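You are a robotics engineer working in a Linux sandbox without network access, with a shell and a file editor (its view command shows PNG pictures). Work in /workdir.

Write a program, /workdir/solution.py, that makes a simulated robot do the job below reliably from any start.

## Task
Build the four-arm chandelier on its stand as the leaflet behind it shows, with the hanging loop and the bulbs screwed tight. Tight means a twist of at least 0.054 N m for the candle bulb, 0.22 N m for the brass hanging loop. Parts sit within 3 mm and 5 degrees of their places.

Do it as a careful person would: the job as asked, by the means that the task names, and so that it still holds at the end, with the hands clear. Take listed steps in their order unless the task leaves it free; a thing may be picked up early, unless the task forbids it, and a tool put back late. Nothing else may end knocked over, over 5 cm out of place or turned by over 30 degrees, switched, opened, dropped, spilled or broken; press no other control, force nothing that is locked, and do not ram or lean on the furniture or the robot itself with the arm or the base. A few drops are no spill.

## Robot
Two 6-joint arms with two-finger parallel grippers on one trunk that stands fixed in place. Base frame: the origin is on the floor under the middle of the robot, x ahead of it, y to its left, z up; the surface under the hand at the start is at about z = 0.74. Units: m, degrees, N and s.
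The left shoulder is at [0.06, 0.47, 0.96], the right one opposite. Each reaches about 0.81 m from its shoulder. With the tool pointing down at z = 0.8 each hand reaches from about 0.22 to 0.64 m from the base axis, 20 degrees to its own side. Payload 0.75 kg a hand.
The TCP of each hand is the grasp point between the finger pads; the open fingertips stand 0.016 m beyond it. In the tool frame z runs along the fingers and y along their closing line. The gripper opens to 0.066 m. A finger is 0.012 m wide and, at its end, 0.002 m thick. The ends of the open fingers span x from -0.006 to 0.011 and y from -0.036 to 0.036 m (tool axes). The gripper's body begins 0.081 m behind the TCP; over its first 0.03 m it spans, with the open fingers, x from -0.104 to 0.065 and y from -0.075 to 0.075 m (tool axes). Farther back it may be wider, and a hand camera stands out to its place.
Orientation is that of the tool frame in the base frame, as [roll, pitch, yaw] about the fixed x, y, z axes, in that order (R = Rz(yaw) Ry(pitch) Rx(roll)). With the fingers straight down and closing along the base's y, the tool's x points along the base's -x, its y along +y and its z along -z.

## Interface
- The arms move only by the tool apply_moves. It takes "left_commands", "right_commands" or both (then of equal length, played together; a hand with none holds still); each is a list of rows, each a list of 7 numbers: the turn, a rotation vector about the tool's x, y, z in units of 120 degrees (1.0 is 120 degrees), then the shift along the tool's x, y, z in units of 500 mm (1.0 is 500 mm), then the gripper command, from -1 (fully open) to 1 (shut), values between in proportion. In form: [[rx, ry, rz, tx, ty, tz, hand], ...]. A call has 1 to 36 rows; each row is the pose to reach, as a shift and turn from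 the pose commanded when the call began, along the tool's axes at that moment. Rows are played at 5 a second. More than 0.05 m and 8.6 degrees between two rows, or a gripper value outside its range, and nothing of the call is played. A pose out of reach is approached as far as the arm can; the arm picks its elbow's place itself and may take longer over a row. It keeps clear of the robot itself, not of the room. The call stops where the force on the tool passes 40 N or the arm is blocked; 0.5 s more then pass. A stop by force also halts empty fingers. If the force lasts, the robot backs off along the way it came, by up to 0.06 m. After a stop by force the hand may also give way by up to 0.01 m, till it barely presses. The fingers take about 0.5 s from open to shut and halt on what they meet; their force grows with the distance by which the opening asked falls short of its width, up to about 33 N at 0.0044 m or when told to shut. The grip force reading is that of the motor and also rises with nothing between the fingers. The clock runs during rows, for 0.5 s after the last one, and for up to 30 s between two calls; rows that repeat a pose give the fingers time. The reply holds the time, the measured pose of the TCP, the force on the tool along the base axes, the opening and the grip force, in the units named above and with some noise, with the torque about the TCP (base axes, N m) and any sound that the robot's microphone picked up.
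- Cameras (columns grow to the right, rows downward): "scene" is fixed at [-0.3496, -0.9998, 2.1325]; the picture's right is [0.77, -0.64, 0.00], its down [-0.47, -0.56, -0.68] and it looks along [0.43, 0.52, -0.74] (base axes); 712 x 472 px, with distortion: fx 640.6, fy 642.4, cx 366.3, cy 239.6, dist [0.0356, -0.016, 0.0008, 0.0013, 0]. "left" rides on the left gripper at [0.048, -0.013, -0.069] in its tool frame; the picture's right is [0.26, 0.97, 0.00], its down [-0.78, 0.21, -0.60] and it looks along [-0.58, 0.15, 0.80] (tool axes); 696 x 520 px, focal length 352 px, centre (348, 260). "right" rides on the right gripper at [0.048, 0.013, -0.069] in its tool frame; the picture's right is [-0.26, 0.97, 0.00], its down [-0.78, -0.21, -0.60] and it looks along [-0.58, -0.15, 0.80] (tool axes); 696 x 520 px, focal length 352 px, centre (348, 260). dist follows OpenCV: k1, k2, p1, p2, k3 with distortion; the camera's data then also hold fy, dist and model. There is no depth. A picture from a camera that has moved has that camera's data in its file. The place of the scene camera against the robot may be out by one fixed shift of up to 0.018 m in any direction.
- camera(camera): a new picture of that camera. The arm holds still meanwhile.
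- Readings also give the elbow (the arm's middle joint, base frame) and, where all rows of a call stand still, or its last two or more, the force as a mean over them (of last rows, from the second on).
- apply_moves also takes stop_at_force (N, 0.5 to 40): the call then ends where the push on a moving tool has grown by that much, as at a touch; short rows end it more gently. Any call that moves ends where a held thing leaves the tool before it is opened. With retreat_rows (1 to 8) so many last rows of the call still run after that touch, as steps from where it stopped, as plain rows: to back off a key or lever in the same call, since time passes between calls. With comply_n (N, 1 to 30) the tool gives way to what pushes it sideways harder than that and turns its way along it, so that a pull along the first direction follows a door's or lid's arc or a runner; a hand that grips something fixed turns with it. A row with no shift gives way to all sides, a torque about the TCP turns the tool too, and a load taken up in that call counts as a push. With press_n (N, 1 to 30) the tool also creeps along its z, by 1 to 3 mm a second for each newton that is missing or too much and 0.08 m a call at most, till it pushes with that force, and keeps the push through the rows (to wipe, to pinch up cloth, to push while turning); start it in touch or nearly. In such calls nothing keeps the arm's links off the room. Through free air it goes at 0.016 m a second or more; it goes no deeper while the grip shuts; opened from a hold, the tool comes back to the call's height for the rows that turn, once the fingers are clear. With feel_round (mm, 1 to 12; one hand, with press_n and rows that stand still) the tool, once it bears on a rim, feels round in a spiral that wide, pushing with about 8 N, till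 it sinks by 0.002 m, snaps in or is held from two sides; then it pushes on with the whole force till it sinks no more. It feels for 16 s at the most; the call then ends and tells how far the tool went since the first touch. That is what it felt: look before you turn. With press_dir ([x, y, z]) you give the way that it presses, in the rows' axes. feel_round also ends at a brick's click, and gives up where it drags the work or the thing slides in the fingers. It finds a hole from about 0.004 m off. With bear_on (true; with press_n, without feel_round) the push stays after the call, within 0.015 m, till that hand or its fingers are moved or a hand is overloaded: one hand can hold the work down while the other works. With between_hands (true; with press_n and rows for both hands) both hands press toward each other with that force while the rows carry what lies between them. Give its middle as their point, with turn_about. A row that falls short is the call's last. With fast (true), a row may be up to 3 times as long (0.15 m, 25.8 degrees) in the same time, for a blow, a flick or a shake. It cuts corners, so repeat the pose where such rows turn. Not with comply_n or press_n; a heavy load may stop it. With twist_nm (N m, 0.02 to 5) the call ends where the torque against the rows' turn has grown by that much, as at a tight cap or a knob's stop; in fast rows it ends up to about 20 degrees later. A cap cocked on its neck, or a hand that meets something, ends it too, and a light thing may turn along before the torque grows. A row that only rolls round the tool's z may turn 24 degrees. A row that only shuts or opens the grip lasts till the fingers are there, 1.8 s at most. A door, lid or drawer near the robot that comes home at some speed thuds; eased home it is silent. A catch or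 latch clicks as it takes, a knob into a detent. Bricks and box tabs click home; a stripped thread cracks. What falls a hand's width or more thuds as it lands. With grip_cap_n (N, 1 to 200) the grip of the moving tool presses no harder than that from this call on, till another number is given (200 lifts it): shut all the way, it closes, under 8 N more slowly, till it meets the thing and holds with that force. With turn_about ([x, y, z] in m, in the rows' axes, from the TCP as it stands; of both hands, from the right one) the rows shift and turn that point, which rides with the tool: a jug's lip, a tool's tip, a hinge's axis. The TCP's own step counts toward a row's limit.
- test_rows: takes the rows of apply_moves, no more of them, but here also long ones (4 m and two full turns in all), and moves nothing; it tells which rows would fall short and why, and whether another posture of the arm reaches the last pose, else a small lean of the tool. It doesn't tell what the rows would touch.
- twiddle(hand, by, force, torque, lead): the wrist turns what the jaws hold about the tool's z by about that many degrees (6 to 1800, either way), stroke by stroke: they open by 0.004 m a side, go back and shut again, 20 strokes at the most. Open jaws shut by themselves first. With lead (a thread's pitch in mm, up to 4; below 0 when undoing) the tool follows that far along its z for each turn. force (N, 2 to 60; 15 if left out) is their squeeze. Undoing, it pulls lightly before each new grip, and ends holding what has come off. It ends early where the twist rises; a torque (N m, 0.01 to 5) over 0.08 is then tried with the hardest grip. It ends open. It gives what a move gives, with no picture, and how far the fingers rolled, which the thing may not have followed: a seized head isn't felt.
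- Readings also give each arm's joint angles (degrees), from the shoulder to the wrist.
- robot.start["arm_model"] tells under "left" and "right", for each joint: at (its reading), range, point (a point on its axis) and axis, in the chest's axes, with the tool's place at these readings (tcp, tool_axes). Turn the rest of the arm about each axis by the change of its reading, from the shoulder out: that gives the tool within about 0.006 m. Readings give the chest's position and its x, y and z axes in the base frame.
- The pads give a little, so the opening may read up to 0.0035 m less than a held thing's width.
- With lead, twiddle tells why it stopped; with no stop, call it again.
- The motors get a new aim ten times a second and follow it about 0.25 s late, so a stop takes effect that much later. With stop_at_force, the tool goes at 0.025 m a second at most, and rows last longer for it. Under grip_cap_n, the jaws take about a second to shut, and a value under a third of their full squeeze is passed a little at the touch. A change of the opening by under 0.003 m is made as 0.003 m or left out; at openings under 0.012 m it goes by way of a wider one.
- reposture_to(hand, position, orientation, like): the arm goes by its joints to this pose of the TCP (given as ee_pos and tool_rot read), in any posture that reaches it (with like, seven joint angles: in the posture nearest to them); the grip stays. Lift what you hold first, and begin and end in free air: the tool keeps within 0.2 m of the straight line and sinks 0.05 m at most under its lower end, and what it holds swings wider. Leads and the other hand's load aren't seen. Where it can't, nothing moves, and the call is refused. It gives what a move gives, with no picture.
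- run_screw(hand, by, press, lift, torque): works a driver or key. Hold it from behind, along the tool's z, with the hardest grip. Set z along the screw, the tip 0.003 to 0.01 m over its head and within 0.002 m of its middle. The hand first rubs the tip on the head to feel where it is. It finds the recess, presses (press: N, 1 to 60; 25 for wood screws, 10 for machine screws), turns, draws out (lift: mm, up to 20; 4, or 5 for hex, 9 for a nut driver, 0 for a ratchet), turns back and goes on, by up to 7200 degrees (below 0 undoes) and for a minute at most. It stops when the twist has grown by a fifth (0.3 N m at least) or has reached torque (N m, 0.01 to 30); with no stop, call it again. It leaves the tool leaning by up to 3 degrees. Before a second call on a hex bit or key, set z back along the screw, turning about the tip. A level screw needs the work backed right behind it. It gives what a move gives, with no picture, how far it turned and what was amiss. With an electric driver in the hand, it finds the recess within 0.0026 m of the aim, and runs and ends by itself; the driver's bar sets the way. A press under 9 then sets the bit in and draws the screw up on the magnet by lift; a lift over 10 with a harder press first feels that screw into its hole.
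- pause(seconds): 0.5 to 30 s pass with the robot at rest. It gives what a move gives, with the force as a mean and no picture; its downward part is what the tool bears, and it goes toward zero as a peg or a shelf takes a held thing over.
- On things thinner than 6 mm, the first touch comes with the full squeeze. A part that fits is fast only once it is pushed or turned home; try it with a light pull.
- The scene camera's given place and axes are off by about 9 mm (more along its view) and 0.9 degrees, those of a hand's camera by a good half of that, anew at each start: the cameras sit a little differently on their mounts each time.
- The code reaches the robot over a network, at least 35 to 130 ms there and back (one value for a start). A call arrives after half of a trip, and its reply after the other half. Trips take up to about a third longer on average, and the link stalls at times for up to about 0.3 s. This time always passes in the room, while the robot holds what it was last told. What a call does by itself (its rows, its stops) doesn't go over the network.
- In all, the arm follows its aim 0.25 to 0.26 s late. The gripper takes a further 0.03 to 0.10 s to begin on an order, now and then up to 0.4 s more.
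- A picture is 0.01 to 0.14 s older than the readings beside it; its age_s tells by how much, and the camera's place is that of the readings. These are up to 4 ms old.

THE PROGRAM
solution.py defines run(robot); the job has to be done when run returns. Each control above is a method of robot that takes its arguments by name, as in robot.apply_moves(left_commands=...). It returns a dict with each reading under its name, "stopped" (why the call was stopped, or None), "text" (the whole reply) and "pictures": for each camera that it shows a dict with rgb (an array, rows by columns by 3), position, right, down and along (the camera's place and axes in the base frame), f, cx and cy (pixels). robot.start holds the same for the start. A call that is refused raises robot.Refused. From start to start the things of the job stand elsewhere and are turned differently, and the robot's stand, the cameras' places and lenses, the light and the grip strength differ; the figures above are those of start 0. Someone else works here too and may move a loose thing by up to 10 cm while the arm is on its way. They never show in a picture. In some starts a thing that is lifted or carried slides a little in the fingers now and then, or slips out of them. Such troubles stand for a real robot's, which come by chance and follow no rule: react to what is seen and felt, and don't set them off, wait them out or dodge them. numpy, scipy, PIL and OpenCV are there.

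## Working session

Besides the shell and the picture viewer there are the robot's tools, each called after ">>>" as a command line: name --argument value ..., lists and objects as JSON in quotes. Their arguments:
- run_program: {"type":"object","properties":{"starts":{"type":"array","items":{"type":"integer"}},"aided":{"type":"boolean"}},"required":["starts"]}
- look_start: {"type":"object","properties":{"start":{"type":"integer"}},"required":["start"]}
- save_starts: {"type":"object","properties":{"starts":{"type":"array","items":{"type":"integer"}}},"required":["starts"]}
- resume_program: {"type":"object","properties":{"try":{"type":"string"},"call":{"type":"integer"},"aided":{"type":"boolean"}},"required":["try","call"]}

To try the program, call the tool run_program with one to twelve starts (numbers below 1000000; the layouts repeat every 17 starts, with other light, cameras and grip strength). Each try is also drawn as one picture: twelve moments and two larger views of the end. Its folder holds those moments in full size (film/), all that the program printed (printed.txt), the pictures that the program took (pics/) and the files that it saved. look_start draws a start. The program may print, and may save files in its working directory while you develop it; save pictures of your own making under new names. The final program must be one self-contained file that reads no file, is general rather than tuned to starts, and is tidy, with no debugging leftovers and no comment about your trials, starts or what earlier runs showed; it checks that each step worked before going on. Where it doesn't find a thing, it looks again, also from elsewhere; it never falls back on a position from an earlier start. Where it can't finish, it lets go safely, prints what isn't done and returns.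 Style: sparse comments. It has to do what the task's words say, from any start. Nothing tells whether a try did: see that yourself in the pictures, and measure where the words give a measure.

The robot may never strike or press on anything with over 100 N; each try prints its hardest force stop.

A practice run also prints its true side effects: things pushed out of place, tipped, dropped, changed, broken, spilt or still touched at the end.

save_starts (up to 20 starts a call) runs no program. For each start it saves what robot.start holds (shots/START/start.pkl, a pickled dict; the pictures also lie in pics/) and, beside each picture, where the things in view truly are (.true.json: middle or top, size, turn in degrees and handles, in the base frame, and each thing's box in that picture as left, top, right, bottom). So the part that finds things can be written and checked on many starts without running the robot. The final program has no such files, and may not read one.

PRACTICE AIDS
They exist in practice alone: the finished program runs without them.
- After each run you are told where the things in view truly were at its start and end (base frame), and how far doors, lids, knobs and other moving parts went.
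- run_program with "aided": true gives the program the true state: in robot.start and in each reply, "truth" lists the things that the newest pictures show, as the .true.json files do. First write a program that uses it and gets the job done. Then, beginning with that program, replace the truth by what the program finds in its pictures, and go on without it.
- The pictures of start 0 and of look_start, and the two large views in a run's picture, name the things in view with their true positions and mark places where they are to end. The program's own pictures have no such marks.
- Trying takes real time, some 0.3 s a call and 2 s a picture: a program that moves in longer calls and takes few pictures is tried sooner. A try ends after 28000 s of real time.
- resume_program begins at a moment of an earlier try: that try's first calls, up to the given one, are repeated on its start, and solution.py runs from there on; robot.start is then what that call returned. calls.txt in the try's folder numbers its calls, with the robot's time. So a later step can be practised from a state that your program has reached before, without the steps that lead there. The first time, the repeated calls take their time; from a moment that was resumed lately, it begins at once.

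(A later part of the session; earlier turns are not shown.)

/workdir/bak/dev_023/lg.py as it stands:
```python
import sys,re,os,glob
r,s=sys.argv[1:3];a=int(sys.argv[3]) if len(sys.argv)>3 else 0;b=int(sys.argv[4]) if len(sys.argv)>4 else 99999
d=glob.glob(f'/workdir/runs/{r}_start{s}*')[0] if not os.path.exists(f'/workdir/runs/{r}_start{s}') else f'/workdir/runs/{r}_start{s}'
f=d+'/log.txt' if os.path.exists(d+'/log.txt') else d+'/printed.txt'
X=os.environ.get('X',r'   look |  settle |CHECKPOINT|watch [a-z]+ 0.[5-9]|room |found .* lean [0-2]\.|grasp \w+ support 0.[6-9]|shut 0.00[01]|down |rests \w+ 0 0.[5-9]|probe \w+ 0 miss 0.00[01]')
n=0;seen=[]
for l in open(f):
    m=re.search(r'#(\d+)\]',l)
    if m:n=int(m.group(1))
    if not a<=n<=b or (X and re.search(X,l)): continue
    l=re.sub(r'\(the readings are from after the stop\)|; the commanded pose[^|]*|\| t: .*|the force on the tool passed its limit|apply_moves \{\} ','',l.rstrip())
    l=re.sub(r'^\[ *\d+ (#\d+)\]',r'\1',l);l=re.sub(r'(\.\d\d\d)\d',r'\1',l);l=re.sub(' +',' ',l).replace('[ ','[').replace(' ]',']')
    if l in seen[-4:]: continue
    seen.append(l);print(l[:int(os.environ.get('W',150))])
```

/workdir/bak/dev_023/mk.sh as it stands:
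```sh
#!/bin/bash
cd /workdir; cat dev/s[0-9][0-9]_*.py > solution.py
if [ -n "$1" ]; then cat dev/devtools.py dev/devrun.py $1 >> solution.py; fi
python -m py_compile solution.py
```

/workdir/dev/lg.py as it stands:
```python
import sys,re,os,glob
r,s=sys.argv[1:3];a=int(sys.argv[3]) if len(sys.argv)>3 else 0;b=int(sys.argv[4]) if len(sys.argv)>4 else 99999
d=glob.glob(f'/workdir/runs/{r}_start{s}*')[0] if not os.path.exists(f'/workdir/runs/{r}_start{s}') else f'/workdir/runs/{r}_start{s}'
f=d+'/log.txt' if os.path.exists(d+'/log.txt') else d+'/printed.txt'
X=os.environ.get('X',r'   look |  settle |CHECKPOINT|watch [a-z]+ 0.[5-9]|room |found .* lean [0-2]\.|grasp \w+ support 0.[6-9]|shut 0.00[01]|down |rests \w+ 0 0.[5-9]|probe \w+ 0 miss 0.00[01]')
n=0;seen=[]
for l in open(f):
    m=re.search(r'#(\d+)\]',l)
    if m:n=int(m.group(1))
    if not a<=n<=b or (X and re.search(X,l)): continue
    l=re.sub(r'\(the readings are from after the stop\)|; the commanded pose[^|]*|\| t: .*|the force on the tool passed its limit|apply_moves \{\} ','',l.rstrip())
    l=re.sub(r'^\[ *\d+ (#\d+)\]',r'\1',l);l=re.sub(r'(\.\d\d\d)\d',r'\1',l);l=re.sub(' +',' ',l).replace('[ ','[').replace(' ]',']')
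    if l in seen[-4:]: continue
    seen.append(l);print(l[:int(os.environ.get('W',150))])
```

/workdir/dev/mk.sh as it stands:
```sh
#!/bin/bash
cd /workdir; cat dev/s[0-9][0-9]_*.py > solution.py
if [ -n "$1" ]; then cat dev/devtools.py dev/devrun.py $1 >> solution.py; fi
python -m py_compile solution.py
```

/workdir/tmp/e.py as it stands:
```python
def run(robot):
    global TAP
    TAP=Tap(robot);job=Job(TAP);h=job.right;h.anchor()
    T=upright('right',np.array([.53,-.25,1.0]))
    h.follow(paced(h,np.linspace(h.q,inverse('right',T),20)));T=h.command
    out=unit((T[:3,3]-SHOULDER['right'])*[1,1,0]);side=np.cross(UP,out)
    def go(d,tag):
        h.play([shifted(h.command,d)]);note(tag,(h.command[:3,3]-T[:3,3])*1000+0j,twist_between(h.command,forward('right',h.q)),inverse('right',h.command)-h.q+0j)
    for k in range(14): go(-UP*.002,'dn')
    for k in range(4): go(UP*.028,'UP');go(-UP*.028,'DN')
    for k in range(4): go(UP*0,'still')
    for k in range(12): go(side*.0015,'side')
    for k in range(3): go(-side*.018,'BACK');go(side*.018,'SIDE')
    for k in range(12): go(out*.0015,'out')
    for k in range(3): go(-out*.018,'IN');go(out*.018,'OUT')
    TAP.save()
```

```bash
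cd /workdir; cat dev/s00_head.py dev/s15_parts.py dev/s60_hand.py
```

```text
"""Assembles the four-arm chandelier with two arms and their hand cameras."""
from functools import cached_property, lru_cache, partial, reduce
from itertools import islice, product, zip_longest

import cv2
import numpy as np
from scipy import ndimage
from scipy.interpolate import CubicSpline
from scipy.optimize import minimize
from scipy.spatial import ConvexHull, cKDTree
from scipy.spatial.transform import Rotation

DEBUG = False
MM = 0.001
DEG = np.pi / 180
UP = np.array([0.0, 0.0, 1.0])


# ---------------------------------------------------------------- poses

def about_axis(k, degrees):
    R, i, j = np.zeros(np.shape(degrees) + (3, 3)), (k + 1) % 3, (k + 2) % 3
    c, s = np.cos(np.multiply(degrees, DEG)), np.sin(np.multiply(degrees, DEG))
    R[..., k, k], R[..., i, i], R[..., j, j], R[..., j, i], R[..., i, j] = 1, c, c, s, -s
    return R


rx, ry, rz = (partial(about_axis, k) for k in range(3))


def turn(vector):
    return cv2.Rodrigues(np.asarray(vector, float))[0]


def turn_vector(R):
    return Rotation.from_matrix(R).as_rotvec()


def pose(p=(0, 0, 0), R=np.eye(3)):
    T = np.zeros(np.broadcast_shapes(np.shape(p)[:-1], R.shape[:-2]) + (4, 4))
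    T[..., :3, :3], T[..., :3, 3], T[..., 3, 3] = R, p, 1
    return T


def inv(T):
    return np.linalg.inv(T)


def apply(T, points):
    return points @ T[..., :3, :3].swapaxes(-1, -2) + (T[:3, 3] if T.ndim == 2 else T[..., None, :3, 3])


def nudged(T, twist):
    """T shifted by twist[:3] and turned about its own origin by twist[3:]."""
    return pose(T[..., :3, 3] + twist[:3], turn(twist[3:]) @ T[..., :3, :3])


def shifted(T, shift):
    return pose(T[..., :3, 3] + shift, T[..., :3, :3])


def twist_between(A, B):
    return np.r_[B[:3, 3] - A[:3, 3], turn_vector(B[:3, :3] @ A[:3, :3].T)]


def norm(v):
    return np.sqrt((v * v).sum(-1))


def unit(v):
    return v / np.maximum(norm(v), 1e-12)[..., None]


def heading(v):
    return np.arctan2(v[..., 1], v[..., 0]) / DEG


def wrap(angle, period=360.0):
    return (angle + period / 2) % period - period / 2


def lean(T):
    return np.arccos(np.clip(T[..., 2, 2], -1, 1)) / DEG



# ---------------------------------------------------------------- the parts, in mm, each standing on z = 0

def chain(*corners):
    return list(zip(corners, corners[1:]))


def post(radius, height, at):
    return Lathe(*chain((0, 0), (radius, 0), (radius, height), (0, height)), at=at)


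def bush(inner, outer, height, at=(0, 0, 0)):
    return Lathe(*chain((inner, 0), (outer, 0), (outer, height), (inner, height), (inner, 0)), at=at)


COLUMNS = (-112.5, -37.5, 37.5, 112.5)
SHAPES = {
    "tray": Shape(
        Box((-159, -390, -12), (159, 390, 0), step=3),
        *[Box((x - 10.5, 343, 0), (x + 10.5, 377, 17)) for x in COLUMNS],
        *[post(4.6, 7, (x, 185, 0)) for x in COLUMNS],
        *[post(9.4, 10.2, (x, -265, 0)) for x in COLUMNS],
        *[bush(7.6, 18, 14.5, (x, -335.3, 0)) for x in COLUMNS]),
    "body": Shape(
        Lathe(*chain((0, 0), (76, 0), (76, 14)), [(76, 14), (75, 16.7), (72.5, 17.7)],
              *chain((72.5, 17.7), (17.4, 17.7), (11, 35.5)), [(11, 35.5), (30, 45.5), (46.1, 62.7)],
              *chain((46.1, 62.7), (46.1, 87.3), (4.9, 87.3), (4.9, 191), (3, 193), (0, 193)), hidden=(0, 3, 4, 7, 8)),
        *[Box((20, -4.05, 87.3), (38.1, 4.05, 87.3), yaw, hollow=True) for yaw in (0, 90, 180, 270)]),
    "arm": Shape(
        Box((-9, -4.2, 0), (9, 4.2, 23.3)),
        Tube([(3.9, 22), (4.5, 30.1), (8, 40.1), (20.6, 48.4), (32.4, 42.8), (41, 29.9), (48.6, 14.8),
              (63.1, 4.2), (78.5, 6), (89.6, 18), (91.1, 37)], 3.8),
        Lathe(*chain((0, 36.5), (14.2, 36.5), (14.2, 38.4), (9.2, 38.4), (9.2, 80), (8.2, 83.4), (7.5, 83.4),
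                     (7.5, 65), (0, 65)), at=(91.1, 0, 0), hidden=(3, 4, 7))),
    "plate": Shape(Lathe(*chain((5.3, 0), (26.4, 0), (26.4, 7.5)), [(26.4, 7.5), (16, 10.3), (5.3, 12)],
                         [(5.3, 12), (5.3, 0)])),
    "baluster": Shape(Lathe([(5, 0), (9, 0)], [(9, 0), (17.4, 7), (22.8, 18), (21.2, 29), (15.3, 42), (10.4, 52)],
                            *chain((10.4, 52), (5, 52), (5, 0)))),
    "bead": Shape(Lathe([(5, 0), (8.2, 0)], [(8.2, 0), (14.1, 6), (16.85, 15), (14.1, 24), (8.2, 30)],
                        *chain((8.2, 30), (5, 30), (5, 0)), hidden=(0, 1))),
    "loop": Shape(
        Lathe(*chain((0, 0), (13.1, 0), (13.1, 13)), [(13.1, 13), (8.9, 16.7), (0, 18)], hidden=(1,)),
        Tube([(14.8 * np.sin(a), 32.3 - 14.8 * np.cos(a)) for a in np.linspace(0, 2 * np.pi, 13)], 3.6)),
    "pan": Shape(Lathe(*chain((10, 0), (14.1, 0), (27, 6.4), (27, 15), (25.4, 15), (25.4, 6.6), (10, 1.8), (10, 0)),
                       hidden=(0,))),
    "sleeve": Shape(bush(10.1, 13.55, 40)),
    "bulb": Shape(Lathe(*chain((0, 0), (6.6, 0), (6.6, 18.4), (7.9, 18.4)),
                        [(7.9, 18.4), (11.4, 29), (16.3, 41), (17.8, 54), (15.6, 68), (11, 81), (5.3, 91), (0, 96.8)],
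                        hidden=(1,))),
}
FINGERTIP = Shape(Wedge((-8.7, 12.9, 1.55, 10.1, -6), (-1.5, 8.3, -0.25, 1.25, 15.8)))
LEAFLET = Box((0, -210, 0), (100, 210, 295), step=50)
FURNITURE = [Box((-300, -617, 700), (185, 617, 850), step=500), Box((-300, -1100, 700), (275, -655, 1300), step=500)]
TABLE, TRAY = 0.740, 0.752
COUNTS = {"body": 1, "arm": 4, "plate": 1, "baluster": 1, "bead": 1, "loop": 1, "pan": 4, "sleeve": 4, "bulb": 4}
SYMMETRY = {"body": 90, "arm": 360, "loop": 180}
PAINT = {"body": "body", "arm": "arm", "plate": "brass", "baluster": "teal", "bead": "amber", "loop": "brass",
         "pan": "brass", "sleeve": "ivory", "bulb": "white"}
CORE = {"body": (0, 0, 70), "arm": (91.1, 0, 55), "plate": (12, 0, 8), "baluster": (0, 0, 22), "bead": (0, 0, 15),
        "loop": (0, 0, 9), "pan": (18, 0, 7), "sleeve": (0, 0, 20), "bulb": (0, 0, 55)}
RIVALS = {"pan": "plate", "plate": "pan"}
LYING = {"body": [], "arm": [rx(90), rx(-90)], "plate": [rx(180)], "baluster": [rx(90)], "bead": [rx(90)],
         "loop": [rx(100)], "pan": [rx(180)], "sleeve": [rx(90)], "bulb": [rx(80)]}


# ---------------------------------------------------------------- moving a hand

class Trouble(Exception):
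    """A step did not go as it should."""


def floats(values):
    return np.asarray(values, float).tolist()


def gripper_balls():
    """Balls (x, y, z, radius) round the shut gripper, and the side to which each goes as it opens."""
    balls = []
    for back, count in ((1, 4), (4.5, 4), (9, 4), (15, 3), (23, 3), (34, 3), (48, 3), (65, 3), (84, 3)):
        half, margin = min(1.3 + 0.41 * back, 24) / 2, 0.4 + 0.04 * back
        front = min(8.3 + 0.21 * back + 0.5 * max(back - 35, 0), 30)
        for x, side in product(np.linspace(half - min(1.5 + 0.33 * back, 26), front - half, count), (1, -1)):
            balls.append((x, side * (half + margin - 0.4), 16 - back, half + margin, side))
    balls += [(x, y, -95, 16, 0) for x in (-21, 0, 21) for y in range(-63, 64, 21)]
    balls += [(55, y, -80, 30, 0) for y in (-15, 15)] + [(x, 0, -130, 34, 0) for x in (-80, -40)]
    balls += [(0, 0, z, 46, 0) for z in (-135, -168, -200)]
    balls = np.array(balls)
    return balls[:, :3] * MM, balls[:, 3] * MM, balls[:, 4]


BALLS, RADII, SIDES = gripper_balls()


def opened(width):
    return BALLS + np.multiply.outer(width, np.outer(SIDES, [0, 0.5, 0]))


def gripper_distance(X, width):
    bulk = (norm(X - centre) - radius for centre, radius in zip(BALLS[SIDES == 0], RADII[SIDES == 0]))
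    return reduce(np.minimum, bulk, np.maximum(finger_distance(X, width), -0.1 - X[..., 2]))


class Hand(Limb):
    """Keeps track of the way in which each joint leans on its friction, and of how its aim has drifted."""
    GIVE = np.array([0.04, 0.08, 0.1, 0.03, 0.03, 0.05])

    def __init__(self, robot, belief, side):
        super().__init__(belief, side)
        self.robot, self.asked, self.cast = robot, OPEN, np.zeros(2)
        self.load, self.load_width, self.tries, self.partner = None, 0.0, 0, None
        self.way, self.drift, self.shunned = np.zeros(6), np.zeros(6), []
        self.take(robot.start)
        self.command, self.exact = forward(side, self.q + friction(self.q)[0]), False

    def take(self, reply):
        R = Rotation.from_euler("xyz", reply[self.side + "_tool_rot"], degrees=True).as_matrix()
        self.q = inverse(self.side, pose(reply[self.side + "_ee_pos"], R))
        self.width, self.text = reply[self.side + "_width"], reply["text"]
        self.twist = -np.dot(reply[self.side + "_wrist_torque"], R[:, 2])
        return reply

    def anchor(self):
        """Makes the commanded pose known again; for free air."""
        q = self.q + friction(self.q)[0]
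        T = forward(self.side, q)
        angles = Rotation.from_matrix(T[:3, :3]).as_euler("xyz", degrees=True)
        try:
            self.take(self.robot.reposture_to(hand=self.side, position=floats(T[:3, 3]), orientation=floats(angles),
                                              like=floats(np.insert(q, 2, 0))))
        except self.robot.Refused:
            return
        self.command, self.exact, self.way = T, True, np.zeros(6)

    def play(self, poses, **options):
        """Commands a series of poses; False if the robot stopped before their end."""
        steps = []
        for last, T in zip([self.command] + poses, poses):
            span = twist_between(last, T)
            rolls = np.allclose(last[:3, 2:], T[:3, 2:])
            count = int(max(norm(span[:3]) / 0.048, norm(span[3:]) / DEG / (23.5 if rolls else 8.3))) + 1
            steps += [nudged(last, span * (k + 1) / count) for k in range(count)]
        while steps:
            rows = [floats([*turn_vector(T[:3, :3]) / DEG / 120, *T[:3, 3] / 0.5, 1 - 2 * self.asked / OPEN])
                    for T in inv(self.command) @ steps[:36]]
            reply = self.take(self.robot.apply_moves(**{self.side + "_commands": rows}, **options))
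            self.command, steps = steps[:36][-1], steps[36:]
            if reply["stopped"] or "as far as the arm can" in reply["text"]:
                offset = 0 if "now the measured one" in reply["text"] else friction(self.q)[0]
                self.command, self.exact = forward(self.side, self.q + offset), False
                return False
        return True

    def follow(self, path, learn=True, **options):
        """Runs through joint angles so that the joints, not their commands, arrive."""
        commands = []
        for previous, q in zip([self.q, *path], path):
            self.way = np.clip(self.way + (q - previous) / self.GIVE, -1, 1)
            self.drift = self.drift * np.exp(-norm(q - previous) / 15)
            sag, drag = friction(q)
            commands.append(forward(self.side, q + sag + self.way * drag + self.drift))
        done = self.play(commands + commands[-1:], **options)
        if done and learn:
            self.drift += 0.7 * np.clip(path[-1] - self.q, -0.6, 0.6)
        return done

    def slide(self, T, step=0.008, **options):
        start = self.pose()
        span = twist_between(start, T)
        count = int(max(norm(span[:3]) / step, norm(span[3:]) / DEG / 4)) + 1
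        return self.follow([self.joints_for(nudged(start, span * (k + 1) / count)) for k in range(count)], **options)

    def settle(self, T, tolerance, step=0.008, tip=np.zeros(3), way=UP):
        """Brings a point of the tool to where it is at T; the wrist, with its low friction, trims it across the way."""
        across, done = np.eye(3) - np.outer(way, way), self.slide(T, step)
        for attempt in range(7):
            if not done:
                self.shunned.append(self.joints_for(T))
                raise Trouble("the hand was stopped")
            now = apply(self.pose(), tip)
            miss = apply(T, tip) - now
            level = abs(miss @ way) < (1.5 + 0.3 * attempt) * MM
            note("     settle", miss * 1000, "q", self.joints_for(T) - self.q + 0j)
            if attempt == 6 or level and norm(miss @ across) < tolerance:
                return norm(miss)
            if level and norm(miss @ across) < 3 * MM:
                slopes = np.array([apply(self.pose(self.q + d), tip) - now for d in np.eye(6)[3:5]]) @ across
                trim = np.linalg.solve(slopes @ slopes.T + (0.7 * MM) ** 2 * np.eye(2), slopes @ miss)
                done = self.follow([self.q + np.r_[0, 0, 0, trim, 0]])
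            else:
                done = self.slide(T, step)

    def roll(self, angle, step=23.0, rest=0, **options):
        """Turns the last joint alone."""
        count, command = int(abs(angle) / step) + 1, self.command
        before = self.q[5]
        done = self.play([command @ pose(R=rz(angle * min((k + 1) / count, 1))) for k in range(count + rest)], **options)
        if not done and "now the measured one" not in self.text:
            self.command = command @ pose(R=rz(MIRROR[self.side] * (self.q[5] - before)))
        return done

    def jaws(self, width, **options):
        self.asked = float(np.clip(width, 0, OPEN))
        self.play([self.command] * 2, **options)

    def look(self):
        return View(self, self.robot.camera(camera=self.side)["pictures"][self.side])

    def balls(self, q, width, load=None):
        """Centres and radii of balls round the gripper, the forearm and a load."""
        T, joint = self.pose(q), elbow(self.side, q)[..., None, :]
        X = apply(T, opened(width))
        forearm = joint + (X[..., -1:, :] - joint) * np.linspace(0.2, 0.8, 4)[:, None]
        studs = apply(T, apply(load.value, load.shape.studs) if load else np.zeros((0, 3)))
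        return np.concatenate([X, forearm, studs], -2), np.r_[RADII, [0.046] * 4, [2 * MM] * studs.shape[-2]]
```

```bash
cd /workdir; echo "STOP_AFTER=lambda j,k:k!='arm' or TAP.n>500" > tmp/e.py; dev/mk.sh tmp/e.py
```

```text
(no output)
```

>>> run_program --starts '[0,2,5,11]' --aided true

```text
start 0: the program ran to its end; ended at 590 s after 400 calls; force stops 0; side effects: none; picture: runs/025_start0/film.png
truly, at the start (base frame, m): brass chandelier body middle [0.365, -0.016, 0.848], turned -28.0 degrees; curved brass arm middle [0.331, 0.257, 0.793], turned -90.0 degrees; brass drip pan middle [0.3, -0.258, 0.759], turned -111.0 degrees; ivory candle sleeve middle [0.447, -0.297, 0.772], turned -80.0 degrees; curved brass arm middle [0.406, 0.257, 0.793], turned -90.0 degrees; brass drip pan middle [0.405, -0.24, 0.759], turned -90.0 degrees; ivory candle sleeve middle [0.589, -0.323, 0.772], turned -104.0 degrees; curved brass arm middle [0.481, 0.257, 0.793], turned -90.0 degrees; brass drip pan middle [0.48, -0.24, 0.759], turned -90.0 degrees; ivory candle sleeve middle [0.43, -0.47, 0.76], turned -177.0 degrees; curved brass arm middle [0.554, 0.257, 0.793], turned -90.0 degrees; brass drip pan middle [0.556, -0.024, 0.759], turned 109.0 degrees; ivory candle sleeve middle [0.583, -0.466, 0.76], turned -61.0 degrees; brass clamping plate middle [0.33, 0.13, 0.758], turned -90.0 degrees; teal baluster middle [0.405, 0.13, 0.778], turned -90.0 degrees; amber bead middle [0.441, -0.172, 0.767], turned -51.0 degrees
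truly, at the end (base frame, m): brass chandelier body middle [0.341, -0.137, 0.848], turned -46.0 degrees; curved brass arm middle [0.343, -0.059, 0.855], turned 89.0 degrees; brass drip pan middle [0.44, -0.552, 0.747], turned -103.0 degrees; ivory candle sleeve middle [0.448, -0.297, 0.772], turned -80.0 degrees; curved brass arm middle [0.264, -0.136, 0.855], turned 179.0 degrees; brass drip pan middle [0.507, -0.485, 0.747], turned 97.0 degrees; ivory candle sleeve middle [0.59, -0.323, 0.772], turned -104.0 degrees; curved brass arm middle [0.419, -0.138, 0.855], turned -1.0 degrees; brass drip pan middle [0.481, -0.24, 0.759], turned -90.0 degrees; ivory candle sleeve middle [0.43, -0.47, 0.76], turned -177.0 degrees; curved brass arm middle [0.341, -0.214, 0.856], turned -91.0 degrees; brass drip pan middle [0.557, -0.024, 0.759], turned 109.0 degrees; ivory candle sleeve middle [0.583, -0.466, 0.76], turned -61.0 degrees; brass clamping plate middle [0.33, 0.129, 0.758], turned -90.0 degrees; teal baluster middle [0.405, 0.129, 0.778], turned -90.0 degrees; amber bead middle [0.58, -0.236, 0.767], turned 47.0 degrees

start 2: the program ran to its end; ended at 480 s after 283 calls; force stops 0; side effects: none; picture: runs/025_start2/film.png
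truly, at the start (base frame, m): brass chandelier body middle [0.586, -0.065, 0.848], turned -142.0 degrees; curved brass arm middle [0.431, 0.257, 0.793], turned -90.0 degrees; brass drip pan middle [0.391, -0.165, 0.759], turned -151.0 degrees; ivory candle sleeve middle [0.632, -0.342, 0.772], turned 95.0 degrees; curved brass arm middle [0.506, 0.257, 0.793], turned -90.0 degrees; brass drip pan middle [0.394, -0.474, 0.747], turned -56.0 degrees; ivory candle sleeve middle [0.684, -0.476, 0.753], turned -175.0 degrees; curved brass arm middle [0.581, 0.257, 0.793], turned -90.0 degrees; brass drip pan middle [0.58, -0.24, 0.759], turned -90.0 degrees; ivory candle sleeve middle [0.684, -0.321, 0.772], turned -59.0 degrees; curved brass arm middle [0.654, 0.257, 0.793], turned -90.0 degrees; brass drip pan middle [0.677, -0.254, 0.759], turned 2.0 degrees; ivory candle sleeve middle [0.598, -0.476, 0.753], turned 0.0 degrees; brass clamping plate middle [0.407, 0.105, 0.758], turned 112.0 degrees; teal baluster middle [0.505, 0.13, 0.778], turned -90.0 degrees; amber bead middle [0.594, 0.107, 0.767], turned -68.0 degrees
truly, at the end (base frame, m): brass chandelier body middle [0.433, -0.221, 0.848], turned -128.0 degrees; curved brass arm middle [0.51, -0.213, 0.855], turned 7.0 degrees; brass drip pan middle [0.471, -0.485, 0.747], turned -156.0 degrees; ivory candle sleeve middle [0.632, -0.342, 0.772], turned 95.0 degrees; curved brass arm middle [0.424, -0.144, 0.855], turned 97.0 degrees; brass drip pan middle [0.394, -0.474, 0.747], turned -56.0 degrees; ivory candle sleeve middle [0.684, -0.476, 0.753], turned -175.0 degrees; curved brass arm middle [0.356, -0.23, 0.855], turned -173.0 degrees; brass drip pan middle [0.58, -0.24, 0.759], turned -90.0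 degrees; ivory candle sleeve middle [0.684, -0.321, 0.772], turned -59.0 degrees; curved brass arm middle [0.442, -0.298, 0.855], turned -83.0 degrees; brass drip pan middle [0.63, -0.551, 0.747], turned 49.0 degrees; ivory candle sleeve middle [0.598, -0.476, 0.753], turned 0.0 degrees; brass clamping plate middle [0.407, 0.105, 0.758], turned 112.0 degrees; teal baluster middle [0.505, 0.13, 0.778], turned -90.0 degrees; amber bead middle [0.594, 0.107, 0.767], turned -68.0 degrees

start 5: the program ran to its end; ended at 573 s after 351 calls; force stops 0; side effects: none; picture: runs/025_start5/film.png
truly, at the start (base frame, m): brass chandelier body middle [0.488, -0.07, 0.848], turned 161.0 degrees; curved brass arm middle [0.318, 0.249, 0.793], turned 113.0 degrees; brass drip pan middle [0.287, -0.476, 0.747], turned 152.0 degrees; ivory candle sleeve middle [0.342, -0.299, 0.772], turned -142.0 degrees; curved brass arm middle [0.406, 0.257, 0.793], turned -90.0 degrees; brass drip pan middle [0.405, -0.24, 0.759], turned -90.0 degrees; ivory candle sleeve middle [0.405, -0.32, 0.772], turned -90.0 degrees; curved brass arm middle [0.481, 0.257, 0.793], turned -90.0 degrees; brass drip pan middle [0.48, -0.24, 0.759], turned -90.0 degrees; ivory candle sleeve middle [0.506, -0.46, 0.76], turned 47.0 degrees; curved brass arm middle [0.554, 0.257, 0.793], turned -90.0 degrees; brass drip pan middle [0.576, -0.238, 0.759], turned 50.0 degrees; ivory candle sleeve middle [0.637, -0.337, 0.753], turned 90.0 degrees; brass clamping plate middle [0.347, -0.051, 0.758], turned 169.0 degrees; teal baluster middle [0.332, -0.13, 0.778], turned -88.0 degrees; amber bead middle [0.346, 0.058, 0.767], turned -103.0 degrees
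truly, at the end (base frame, m): brass chandelier body middle [0.363, -0.171, 0.848], turned 141.0 degrees; curved brass arm middle [0.355, -0.094, 0.855], turned 96.0 degrees; brass drip pan middle [0.287, -0.476, 0.747], turned 152.0 degrees; ivory candle sleeve middle [0.511, -0.325, 0.772], turned 76.0 degrees; curved brass arm middle [0.286, -0.18, 0.855], turned -174.0 degrees; brass drip pan middle [0.506, -0.531, 0.747], turned 7.0 degrees; ivory candle sleeve middle [0.405, -0.32, 0.772], turned -90.0 degrees; curved brass arm middle [0.44, -0.163, 0.855], turned 6.0 degrees; brass drip pan middle [0.48, -0.24, 0.759], turned -90.0 degrees; ivory candle sleeve middle [0.506, -0.46, 0.76], turned 47.0 degrees; curved brass arm middle [0.372, -0.248, 0.855], turned -84.0 degrees; brass drip pan middle [0.576, -0.238, 0.759], turned 50.0 degrees; ivory candle sleeve middle [0.637, -0.337, 0.753], turned 90.0 degrees; brass clamping plate middle [0.436, -0.485, 0.746], turned -10.0 degrees; teal baluster middle [0.412, -0.553, 0.766], turned -5.0 degrees; amber bead middle [0.346, 0.058, 0.767], turned -103.0 degrees

start 11: the program ran to its end; ended at 584 s after 317 calls; force stops 0; side effects: none; picture: runs/025_start11/film.png
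truly, at the start (base frame, m): brass chandelier body middle [0.543, -0.109, 0.848], turned -90.0 degrees; curved brass arm middle [0.379, 0.203, 0.793], turned -90.0 degrees; brass drip pan middle [0.343, -0.265, 0.759], turned 106.0 degrees; ivory candle sleeve middle [0.572, -0.497, 0.772], turned 88.0 degrees; curved brass arm middle [0.454, 0.203, 0.793], turned -90.0 degrees; brass drip pan middle [0.459, -0.267, 0.759], turned -105.0 degrees; ivory candle sleeve middle [0.39, -0.532, 0.753], turned 180.0 degrees; curved brass arm middle [0.529, 0.203, 0.793], turned -90.0 degrees; brass drip pan middle [0.365, -0.143, 0.759], turned 71.0 degrees; ivory candle sleeve middle [0.505, -0.382, 0.772], turned -173.0 degrees; curved brass arm middle [0.603, 0.202, 0.793], turned -90.0 degrees; brass drip pan middle [0.636, -0.243, 0.759], turned 48.0 degrees; ivory candle sleeve middle [0.477, -0.544, 0.753], turned -2.0 degrees; brass clamping plate middle [0.378, 0.076, 0.758], turned -90.0 degrees; teal baluster middle [0.344, -0.037, 0.778], turned -156.0 degrees; amber bead middle [0.41, -0.048, 0.767], turned -81.0 degrees
truly, at the end (base frame, m): brass chandelier body middle [0.423, -0.228, 0.848], turned -72.0 degrees; curved brass arm middle [0.492, -0.263, 0.855], turned -27.0 degrees; brass drip pan middle [0.417, -0.606, 0.747], turned -64.0 degrees; ivory candle sleeve middle [0.572, -0.497, 0.772], turned 88.0 degrees; curved brass arm middle [0.354, -0.193, 0.855], turned 153.0 degrees; brass drip pan middle [0.552, -0.562, 0.747], turned -59.0 degrees; ivory candle sleeve middle [0.39, -0.532, 0.753], turned 180.0 degrees; curved brass arm middle [0.458, -0.159, 0.855], turned 63.0 degrees; brass drip pan middle [0.603, -0.335, 0.759], turned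 53.0 degrees; ivory candle sleeve middle [0.505, -0.382, 0.772], turned -173.0 degrees; curved brass arm middle [0.388, -0.297, 0.855], turned -117.0 degrees; brass drip pan middle [0.636, -0.243, 0.759], turned 48.0 degrees; ivory candle sleeve middle [0.477, -0.544, 0.753], turned -2.0 degrees; brass clamping plate middle [0.378, 0.076, 0.758], turned -90.0 degrees; teal baluster middle [0.344, -0.037, 0.778], turned -156.0 degrees; amber bead middle [0.41, -0.048, 0.767], turned -81.0 degrees
```

```bash
cd /workdir; for s in 0 2 5 11; do echo == $s; grep -E "PRINT|STOP|SOUND|MISSING|probe|rests|REFUSED|cpu" runs/025_start$s/log.txt | cut -c1-150; done
```

```text
== 0
[ 103 #44] rests bead 0 0.7974 [ 2.8 -0.2  1.1 -0.2 -0.6 -0.2]
[ 135 #62] rests pan 0 0.7055 [ 1.9 -0.3 -0.8 -0.1  1.4  0.3]
[ 195 #94] rests pan 0 0.7864 [ 1.6 -0.2 -0.3  1.3  1.6 -0.2]
[ 229 #119] probe arm 0 miss 0.0016 depth -0.0001 off [-0.    -0.001] w 0.0000
[ 239 #129] probe arm 1 miss 0.0003 depth 0.0023 off [-0. -0.] w 0.0000
[ 251 #141] probe arm 2 miss 0.0012 depth 0.0012 off [-0.    -0.003] w 0.0000
[ 262 #152] probe arm 3 miss 0.0005 depth -0.0006 off [-0.001 -0.003] w 0.0000
[ 273 #164] probe arm 4 miss 0.0033 depth 0.0028 off [0.    0.001] w 0.0000
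[ 284 #175] rests arm 0 0.8170 [ 0.3  0.1 -0.4 -0.9 -0.2 -0.3]
[ 318 #198] probe arm 0 miss 0.0021 depth 0.0046 off [ 0.001 -0.   ] w 0.0000
[ 450 #303] rests arm 0 0.3328 [-0.6  0.2 -7.3  0.2 -2.7 -1. ]
[ 455 #305] rests arm 1 0.7857 [-0.4  0.3 -0.5 -0.2 -0.4 -2.3]
[ 503 #335] probe arm 0 miss 0.0020 depth 0.0037 off [0.005 0.002] w 0.0000
[ 515 #347] probe arm 1 miss 0.0014 depth 0.0071 off [0. 0.] w 0.0000
[ 526 #358] rests arm 0 0.8634 [ 0.  -0.4 -0.5 -0.2  0.8 -0.2]
[ 578 #389] probe arm 0 miss 0.0008 depth 0.0055 off [-0.     0.001] w 0.0000
[ 590 #400] rests arm 0 0.7774 [-0.2  0.   0.2  0.5  0.5 -0.3]
[ 590 #400] cpu 140.4713
== 2
[  99 #43] rests pan 0 0.6043 [ 0.2 -0.5 -0.3 -2.2  0.  -0. ]
[ 175 #77] rests pan 0 0.8193 [ 1.6 -0.4 -0.1 -0.4  2.3 -0.3]
[ 233 #112] probe arm 0 miss 0.0027 depth 0.0069 off [-0.     0.001] w 0.0000
[ 242 #121] rests arm 0 0.8618 [-0.1 -0.2 -1.  -0.1  0.8  0.1]
[ 300 #157] probe arm 0 miss 0.0020 depth 0.0057 off [ 0.001 -0.   ] w 0.0000
[ 310 #166] rests arm 0 0.7977 [-0.1  0.3  1.2 -0.9  0.2  0.3]
[ 367 #202] probe arm 0 miss 0.0027 depth 0.0060 off [0. 0.] w 0.0000
[ 376 #211] rests arm 0 0.8744 [-0.1  0.4  0.4  0.1 -0.9  0.2]
[ 406 #232] probe arm 0 miss 0.0035 depth 0.0066 off [-0.001 -0.001] w 0.0000
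[ 414 #241] rests arm 0 0.9421 [-0.2  0.4  0.8  0.1 -0.9  1.1]
[ 470 #274] probe arm 0 miss 0.0012 depth 0.0073 off [ 0. -0.] w 0.0000
[ 480 #283] rests arm 0 0.8059 [ 0.2 -0.2  0.   0.6  0.1 -0.1]
[ 480 #283] cpu 96.3974
== 5
[ 106 #48] probe arm 0 miss 0.0021 depth 0.0013 off [0.004 0.003] w 0.0000
[ 118 #59] probe arm 1 miss 0.0004 depth 0.0030 off [0.003 0.001] w 0.0000
[ 121 #63] PRINT Trying again: the arm has slid in the fingers.
[ 135 #75] probe arm 0 miss 0.0020 depth 0.0056 off [ 0.002 -0.001] w 0.0000
[ 143 #84] rests arm 0 0.9043 [-0.8 -0.1  2.9  0.1 -1.7 -0.8]
[ 157 #97] rests arm 0 0.8571 [-0.8 -0.2  1.9  0.1 -1.7 -0.4]
[ 187 #113] rests plate 0 0.8363 [-1.5  0.  -0.1 -0.2  0.5 -0. ]
[ 220 #129] rests baluster 0 0.7638 [-0.6 -0.3  0.2 -0.  -0.6  0. ]
[ 254 #146] rests pan 0 0.7025 [ 1.1 -0.1 -0.7  1.   0.1 -0.4]
[ 328 #183] rests sleeve 0 0.8167 [ 0.8 -0.2 -0.2 -0.5  0.9  0. ]
[ 361 #204] probe arm 0 miss 0.0019 depth 0.0071 off [0.001 0.   ] w 0.0000
[ 370 #213] rests arm 0 0.8995 [ 0.1  0.3 -0.1 -0.9  0.1 -0.1]
[ 405 #235] probe arm 0 miss 0.0010 depth 0.0090 off [0.001 0.001] w 0.0000
[ 417 #246] rests arm 0 0.8668 [-0.5  0.3  0.7  0.5 -1.2 -0.8]
[ 468 #276] probe arm 0 miss 0.0032 depth 0.0052 off [0.001 0.001] w 0.0000
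[ 479 #287] rests arm 0 0.8378 [-0.1 -0.5  0.1 -0.6  1.1 -0.2]
[ 534 #319] probe arm 0 miss 0.0022 depth 0.0043 off [0.    0.001] w 0.0000
[ 554 #336] PRINT Trying again: the arm has slid in the fingers.
[ 563 #342] probe arm 0 miss 0.0014 depth 0.0066 off [0.001 0.001] w 0.0000
[ 573 #351] rests arm 0 0.7974 [-0.2 -0.  -0.1  0.7  0.7  0.1]
[ 573 #351] cpu 109.2204
== 11
[  80 #30] PRINT Trying again: the pan is not where it was.
[ 125 #51] rests pan 0 0.7517 [ 0.2 -0.3 -0.3  0.1  0.9  0. ]
[ 150 #66] rests pan 0 0.8078 [0.4 0.2 0.2 1.1 0.3 0. ]
[ 173 #80] rests pan 0 0.5878 [ 0.7 -0.2 -0.6 -0.2 -0.5 -0. ]
[ 258 #121] probe arm 0 miss 0.0220 depth 0.0065 off [ 0.011 -0.006] w 0.0000
[ 266 #128] rests arm 0 0.1010 [0. 0. 0. 0. 0. 0.]
[ 274 #130] rests arm 1 0.3393 [-1.1 -0.3 15.7  9.6 -1.  -1.4]
[ 284 #133] rests arm 2 0.0907 [0. 0. 0. 0. 0. 0.]
[ 284 #133] PRINT Trying again: the arm is not where it was put.
[ 338 #166] probe arm 0 miss 0.0035 depth 0.0060 off [ 0.001 -0.   ] w 0.0000
[ 348 #175] rests arm 0 0.8596 [ 0.1 -0.4 -0.6 -0.6  1.1 -0.2]
[ 398 #201] probe arm 0 miss 0.0009 depth 0.0076 off [0. 0.] w 0.0000
[ 407 #210] rests arm 0 0.7702 [-0.   0.2  0.1 -0.9  0.4  0.3]
[ 462 #243] probe arm 0 miss 0.0024 depth 0.0049 off [0.    0.001] w 0.0000
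[ 474 #254] rests arm 0 0.7733 [-0.4 -0.3  0.4  0.7  0.4 -0.1]
[ 573 #306] probe arm 0 miss 0.0028 depth 0.0072 off [ 0. -0.] w 0.0000
[ 584 #317] rests arm 0 0.8093 [-0.3 -0.5 -0.1 -0.8 -0.8  0.2]
[ 584 #317] cpu 121.1458
```

```bash
cd /workdir; X='look|settle|watch|locate' W=170 python dev/lg.py 025 0 176 306 | head -90
```

```text
#177 grasp arm support 0.876 moved [-0.2 -0. 0.1 0. 0. -0.4]
#184 shut 0.000 width 0.017 for 0.018
#186 CHECKPOINT mount arm 1
#186 deliver arm left 0.927 fit
#198 probe arm 0 miss 0.002 depth 0.004 off [0.001 -0.] w 0.000
#199 sunk arm 0.825 depth 0.004 droop -1.197 off [0.001 -0.001] w 0.000
#201 sunk arm 0.824 depth 0.011 droop -1.123 off [0.001 -0.] w 0.000
#203 sunk arm 0.843 depth 0.015 droop -0.681 off [0.001 -0.] w 0.000
#205 sunk arm 0.806 depth 0.018 droop -0.303 off [0.001 -0.] w 0.000
#207 sunk arm 0.810 depth 0.019 droop 0.151 off [0.001 -0.] w 0.000
#209 sunk arm 0.809 depth 0.019 droop 0.141 off [0.001 -0.] w 0.000
#211 sunk arm 0.791 depth 0.019 droop -0.245 off [0.001 -0.] w -0.000
#214 sunk arm 0.814 depth 0.020 droop -5.101 off [0.001 -0.] w 0.000
#216 sunk arm 0.822 depth 0.018 droop 1.349 off [0.001 -0.002] w 0.000
#218 sunk arm 0.796 depth 0.018 droop 0.280 off [0.001 -0.002] w 0.000
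#220 sunk arm 0.817 depth 0.018 droop -0.062 off [0.001 -0.002] w 0.000
#222 sunk arm 0.799 depth 0.019 droop 0.058 off [0.001 -0.001] w 0.000
#224 sunk arm 0.822 depth 0.019 droop -0.138 off [0.001 -0.001] w 0.000
#226 sunk arm 0.809 depth 0.019 droop -0.129 off [0.001 -0.001] w 0.000
#229 sunk arm 0.806 depth 0.018 droop -6.053 off [0.003 -0.002] w 0.000
#231 sunk arm 0.795 depth 0.017 droop 0.060 off [0.002 -0.002] w 0.000
#233 sunk arm 0.791 depth 0.017 droop 0.303 off [0.002 -0.002] w 0.000
#235 sunk arm 0.786 depth 0.017 droop 0.474 off [0.001 -0.002] w 0.000
#237 sunk arm 0.812 depth 0.017 droop -0.083 off [0.001 -0.002] w 0.000
#239 sunk arm 0.804 depth 0.018 droop 0.007 off [0.002 -0.002] w 0.000
#241 sunk arm 0.805 depth 0.018 droop 0.650 off [0.002 -0.001] w 0.000
#244 sunk arm 0.827 depth 0.017 droop -5.208 off [0.002 -0.002] w -0.000
#246 sunk arm 0.785 depth 0.016 droop 0.144 off [0.001 -0.002] w 0.000
#248 sunk arm 0.800 depth 0.017 droop 0.993 off [0.002 -0.002] w 0.000
#250 sunk arm 0.818 depth 0.017 droop 0.344 off [0.002 -0.002] w 0.000
#252 sunk arm 0.813 depth 0.017 droop 0.026 off [0.002 -0.001] w 0.000
#254 sunk arm 0.806 depth 0.017 droop -0.034 off [0.002 -0.001] w 0.000
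#256 sunk arm 0.809 depth 0.017 droop 0.222 off [0.002 -0.001] w 0.000
#259 sunk arm 0.805 depth 0.015 droop -5.238 off [0.001 -0.002] w -0.000
#261 sunk arm 0.806 depth 0.017 droop 0.583 off [0.001 -0.002] w -0.000
#263 sunk arm 0.817 depth 0.017 droop 1.386 off [0.001 -0.002] w -0.000
#265 sunk arm 0.801 depth 0.017 droop 0.054 off [0.002 -0.001] w -0.000
#267 sunk arm 0.814 depth 0.017 droop 0.939 off [0.002 -0.002] w -0.000
#269 sunk arm 0.805 depth 0.018 droop 0.125 off [0.002 -0.002] w -0.000
#271 sunk arm 0.818 depth 0.019 droop -0.315 off [0.002 -0.002] w -0.000
#274 sunk arm 0.783 depth 0.012 droop -7.038 off [0.006 -0.004] w -0.000
#276 sunk arm 0.838 depth 0.016 droop 0.141 off [0.002 -0.003] w -0.001
#278 sunk arm 0.811 depth 0.016 droop 1.642 off [0.002 -0.004] w -0.001
#280 sunk arm 0.828 depth 0.016 droop 1.086 off [0.003 -0.003] w -0.001
#282 sunk arm 0.749 depth 0.019 droop 0.021 off [0.007 -0.003] w -0.001
#284 sunk arm 0.816 depth 0.015 droop 0.903 off [0.003 -0.004] w -0.001
#286 sunk arm 0.784 depth 0.020 droop -0.437 off [0.008 -0.004] w -0.001
#289 sunk arm 0.804 depth 0.011 droop -7.295 off [0.006 -0.007] w -0.002
#291 sunk arm 0.774 depth 0.019 droop 0.052 off [0.012 -0.007] w -0.003
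#293 sunk arm 0.761 depth 0.019 droop 1.179 off [0.012 -0.006] w -0.003
#295 sunk arm 0.769 depth 0.020 droop 0.530 off [0.012 -0.006] w -0.003
#297 sunk arm 0.762 depth 0.020 droop 0.050 off [0.012 -0.006] w -0.003
#299 sunk arm 0.756 depth 0.021 droop -0.115 off [0.012 -0.006] w -0.003
#300 down arm height 0.001 drop 0
#303 rests arm 0 0.332 [-0.6 0.2 -7.3 0.2 -2.7 -1.]
#305 rests arm 1 0.785 [-0.4 0.3 -0.5 -0.2 -0.4 -2.3]
#305 CHECKPOINT mount arm 2
#305 plan arm left cost 2.986 take 0.986 grip 101 meet
```

```bash
cd /workdir; X='xxx' W=200 python dev/lg.py 025 11 100 140 | head -70
```

```text
#102 look 102 left tra0.54 arm0.89 arm0.90 pla0.88 loo0.84
#102 grasp arm support 0.888 moved [-0. 0.2 0. -0. 0. -0.1]
#104 settle [-0.916 0.592 -1.641] q [0.07 0.2 0.01 -0.03 0.19 0.02]
#105 settle [-0.118 0.499 -1.353] q [0.06 0.19 0.03 -0.31 0.06 -0.07]
#106 shut 0.001 width 0.017 for 0.018
#108 look 108 left tra0.51 arm0.85 arm0.90 arm0.89 loo0.96
#108 watch arm 0.852 [0.5 0.4 0. -0.3 -0.3 0.5]
#108 CHECKPOINT mount arm 0
#108 deliver arm left 1.839 fit
#111 look 111 left tra0.98 bod0.09 arm0.87
#111 watch arm 0.868 [-0. 0.2 -0.2 -0.2 -0.1 0.]
#111 locate 0.085
#111 look 111 left tra0.99 bod0.75 arm0.87
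#113 look 113 left tra0.98 bod0.77 arm0.88
#113 watch arm 0.882 [0.2 0.1 0. -0.1 -0. 0.1]
#113 locate 0.773
#114 settle [1.694 -5.801 -1.173] q [0.12 2.31 -4.24 -0.2 1.88 0.65]
#115 settle [2.31 -5.976 2.021] q [-0.06 2.38 -4.87 0.11 2.3 0.43]
#116 settle [3.056 -6.403 2.24] q [-0.02 1.75 -3.54 0.02 1.39 0.35]
#117 settle [3.208 -6.191 2.437] q [-0.01 1.23 -2.53 0.01 0.9 0.29]
#118 settle [5.09 -11.55 27.306] q [-0. 1.22 -6.26 0.02 2.63 0.58]
#119 settle [0.913 -4.629 -20.618] q [0.01 1.65 0.29 0.22 -0.66 -0.68]
#120 settle [4.202 -8.44 19.843] q [0.02 -0.43 -1.94 0.03 0.75 0.29]
#121 probe arm 0 miss 0.022 depth 0.006 off [0.011 -0.006] w 0.000
#122 look 122 left tra0.84 bod0.70 arm0.07
#122 look 122 left tra0.84 bod0.69 arm0.07
#122 sunk arm 0.072 depth 0.005 droop -2.733 off [0.011 -0.006] w 0.000
#124 look 124 left tra0.71 bod0.67 arm0.05
#124 look 124 left tra0.71 bod0.67 arm0.03
#124 sunk arm 0.050 depth 0.032 droop -2.313 off [0.005 -0.002] w 0.000
#125 down arm height -0.013 drop 0
#128 look 128 left tra0.64 bod0.88 arm0.10
#128 look 128 left tra0.64 bod0.87 arm0.13
#128 rests arm 0 0.101 [0. 0. 0. 0. 0. 0.]
#128 locate 0.101
#128 look 128 left tra0.59 bod0.89 arm0.10
#128 look 128 left tra0.59 bod0.88 arm0.10
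#130 look 130 left fin0.99 fin0.99 tra0.74 bod0.59 arm0.21 pan0.84 pan0.83 pan0.59 bul0.85 bul0.95 bul0.89
#130 look 130 left fin0.99 fin0.99 tra0.74 bod0.61 arm0.34 pan0.83 pan0.83 pan0.60 bul0.85 bul0.95 bul0.89
#130 rests arm 1 0.339 [-1.1 -0.3 15.7 9.6 -1. -1.4]
#130 locate 0.339
#130 look 130 left fin0.99 fin0.99 tra0.72 bod0.71 arm0.33 pan0.81 pan0.82 pan0.63 bul0.89 bul0.96 bul0.89
#130 look 130 left fin0.99 fin0.99 tra0.72 bod0.72 arm0.33 pan0.81 pan0.82 pan0.63 bul0.89 bul0.96 bul0.89
#133 look 133 right fin0.99 fin0.97 tra0.73 bod0.67 arm0.09 arm0.77 bal0.91 bea0.82 loo0.92 pan0.78 sle0.82
#133 look 133 right fin0.99 fin0.97 tra0.72 bod0.69 arm0.07 arm0.77 bal0.91 bea0.82 loo0.92 pan0.79 sle0.83
#133 rests arm 2 0.090 [0. 0. 0. 0. 0. 0.]
#133 locate 0.090
#133 look 133 right fin0.99 fin0.97 tra0.74 bod0.92 arm0.08 arm0.76 bal0.93 bea0.83 loo0.92 pan0.78 sle0.85
#133 look 133 right fin0.99 fin0.97 tra0.75 bod0.92 arm0.07 arm0.75 bal0.93 bea0.83 loo0.92 pan0.78 sle0.85
#133 PRINT Trying again: the arm is not where it was put.
#133 CHECKPOINT mount arm 0
#133 plan arm left cost 3.031 take 1.031 grip 101 meet
#136 look 136 left tra0.44 arm0.91 arm0.87
#136 grasp arm support 0.873 moved [-0.9 -0.5 0. 0. 0.1 0.2]
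#138 settle [-0.662 -0.101 1.216] q [0.01 -0.23 0.11 -0.15 0.09 0.23]
#139 settle [-0.381 1.035 0.502] q [-0.14 -0.21 0.26 0.03 -0.08 0.07]
#140 shut 0.001 width 0.007 for 0.007
```

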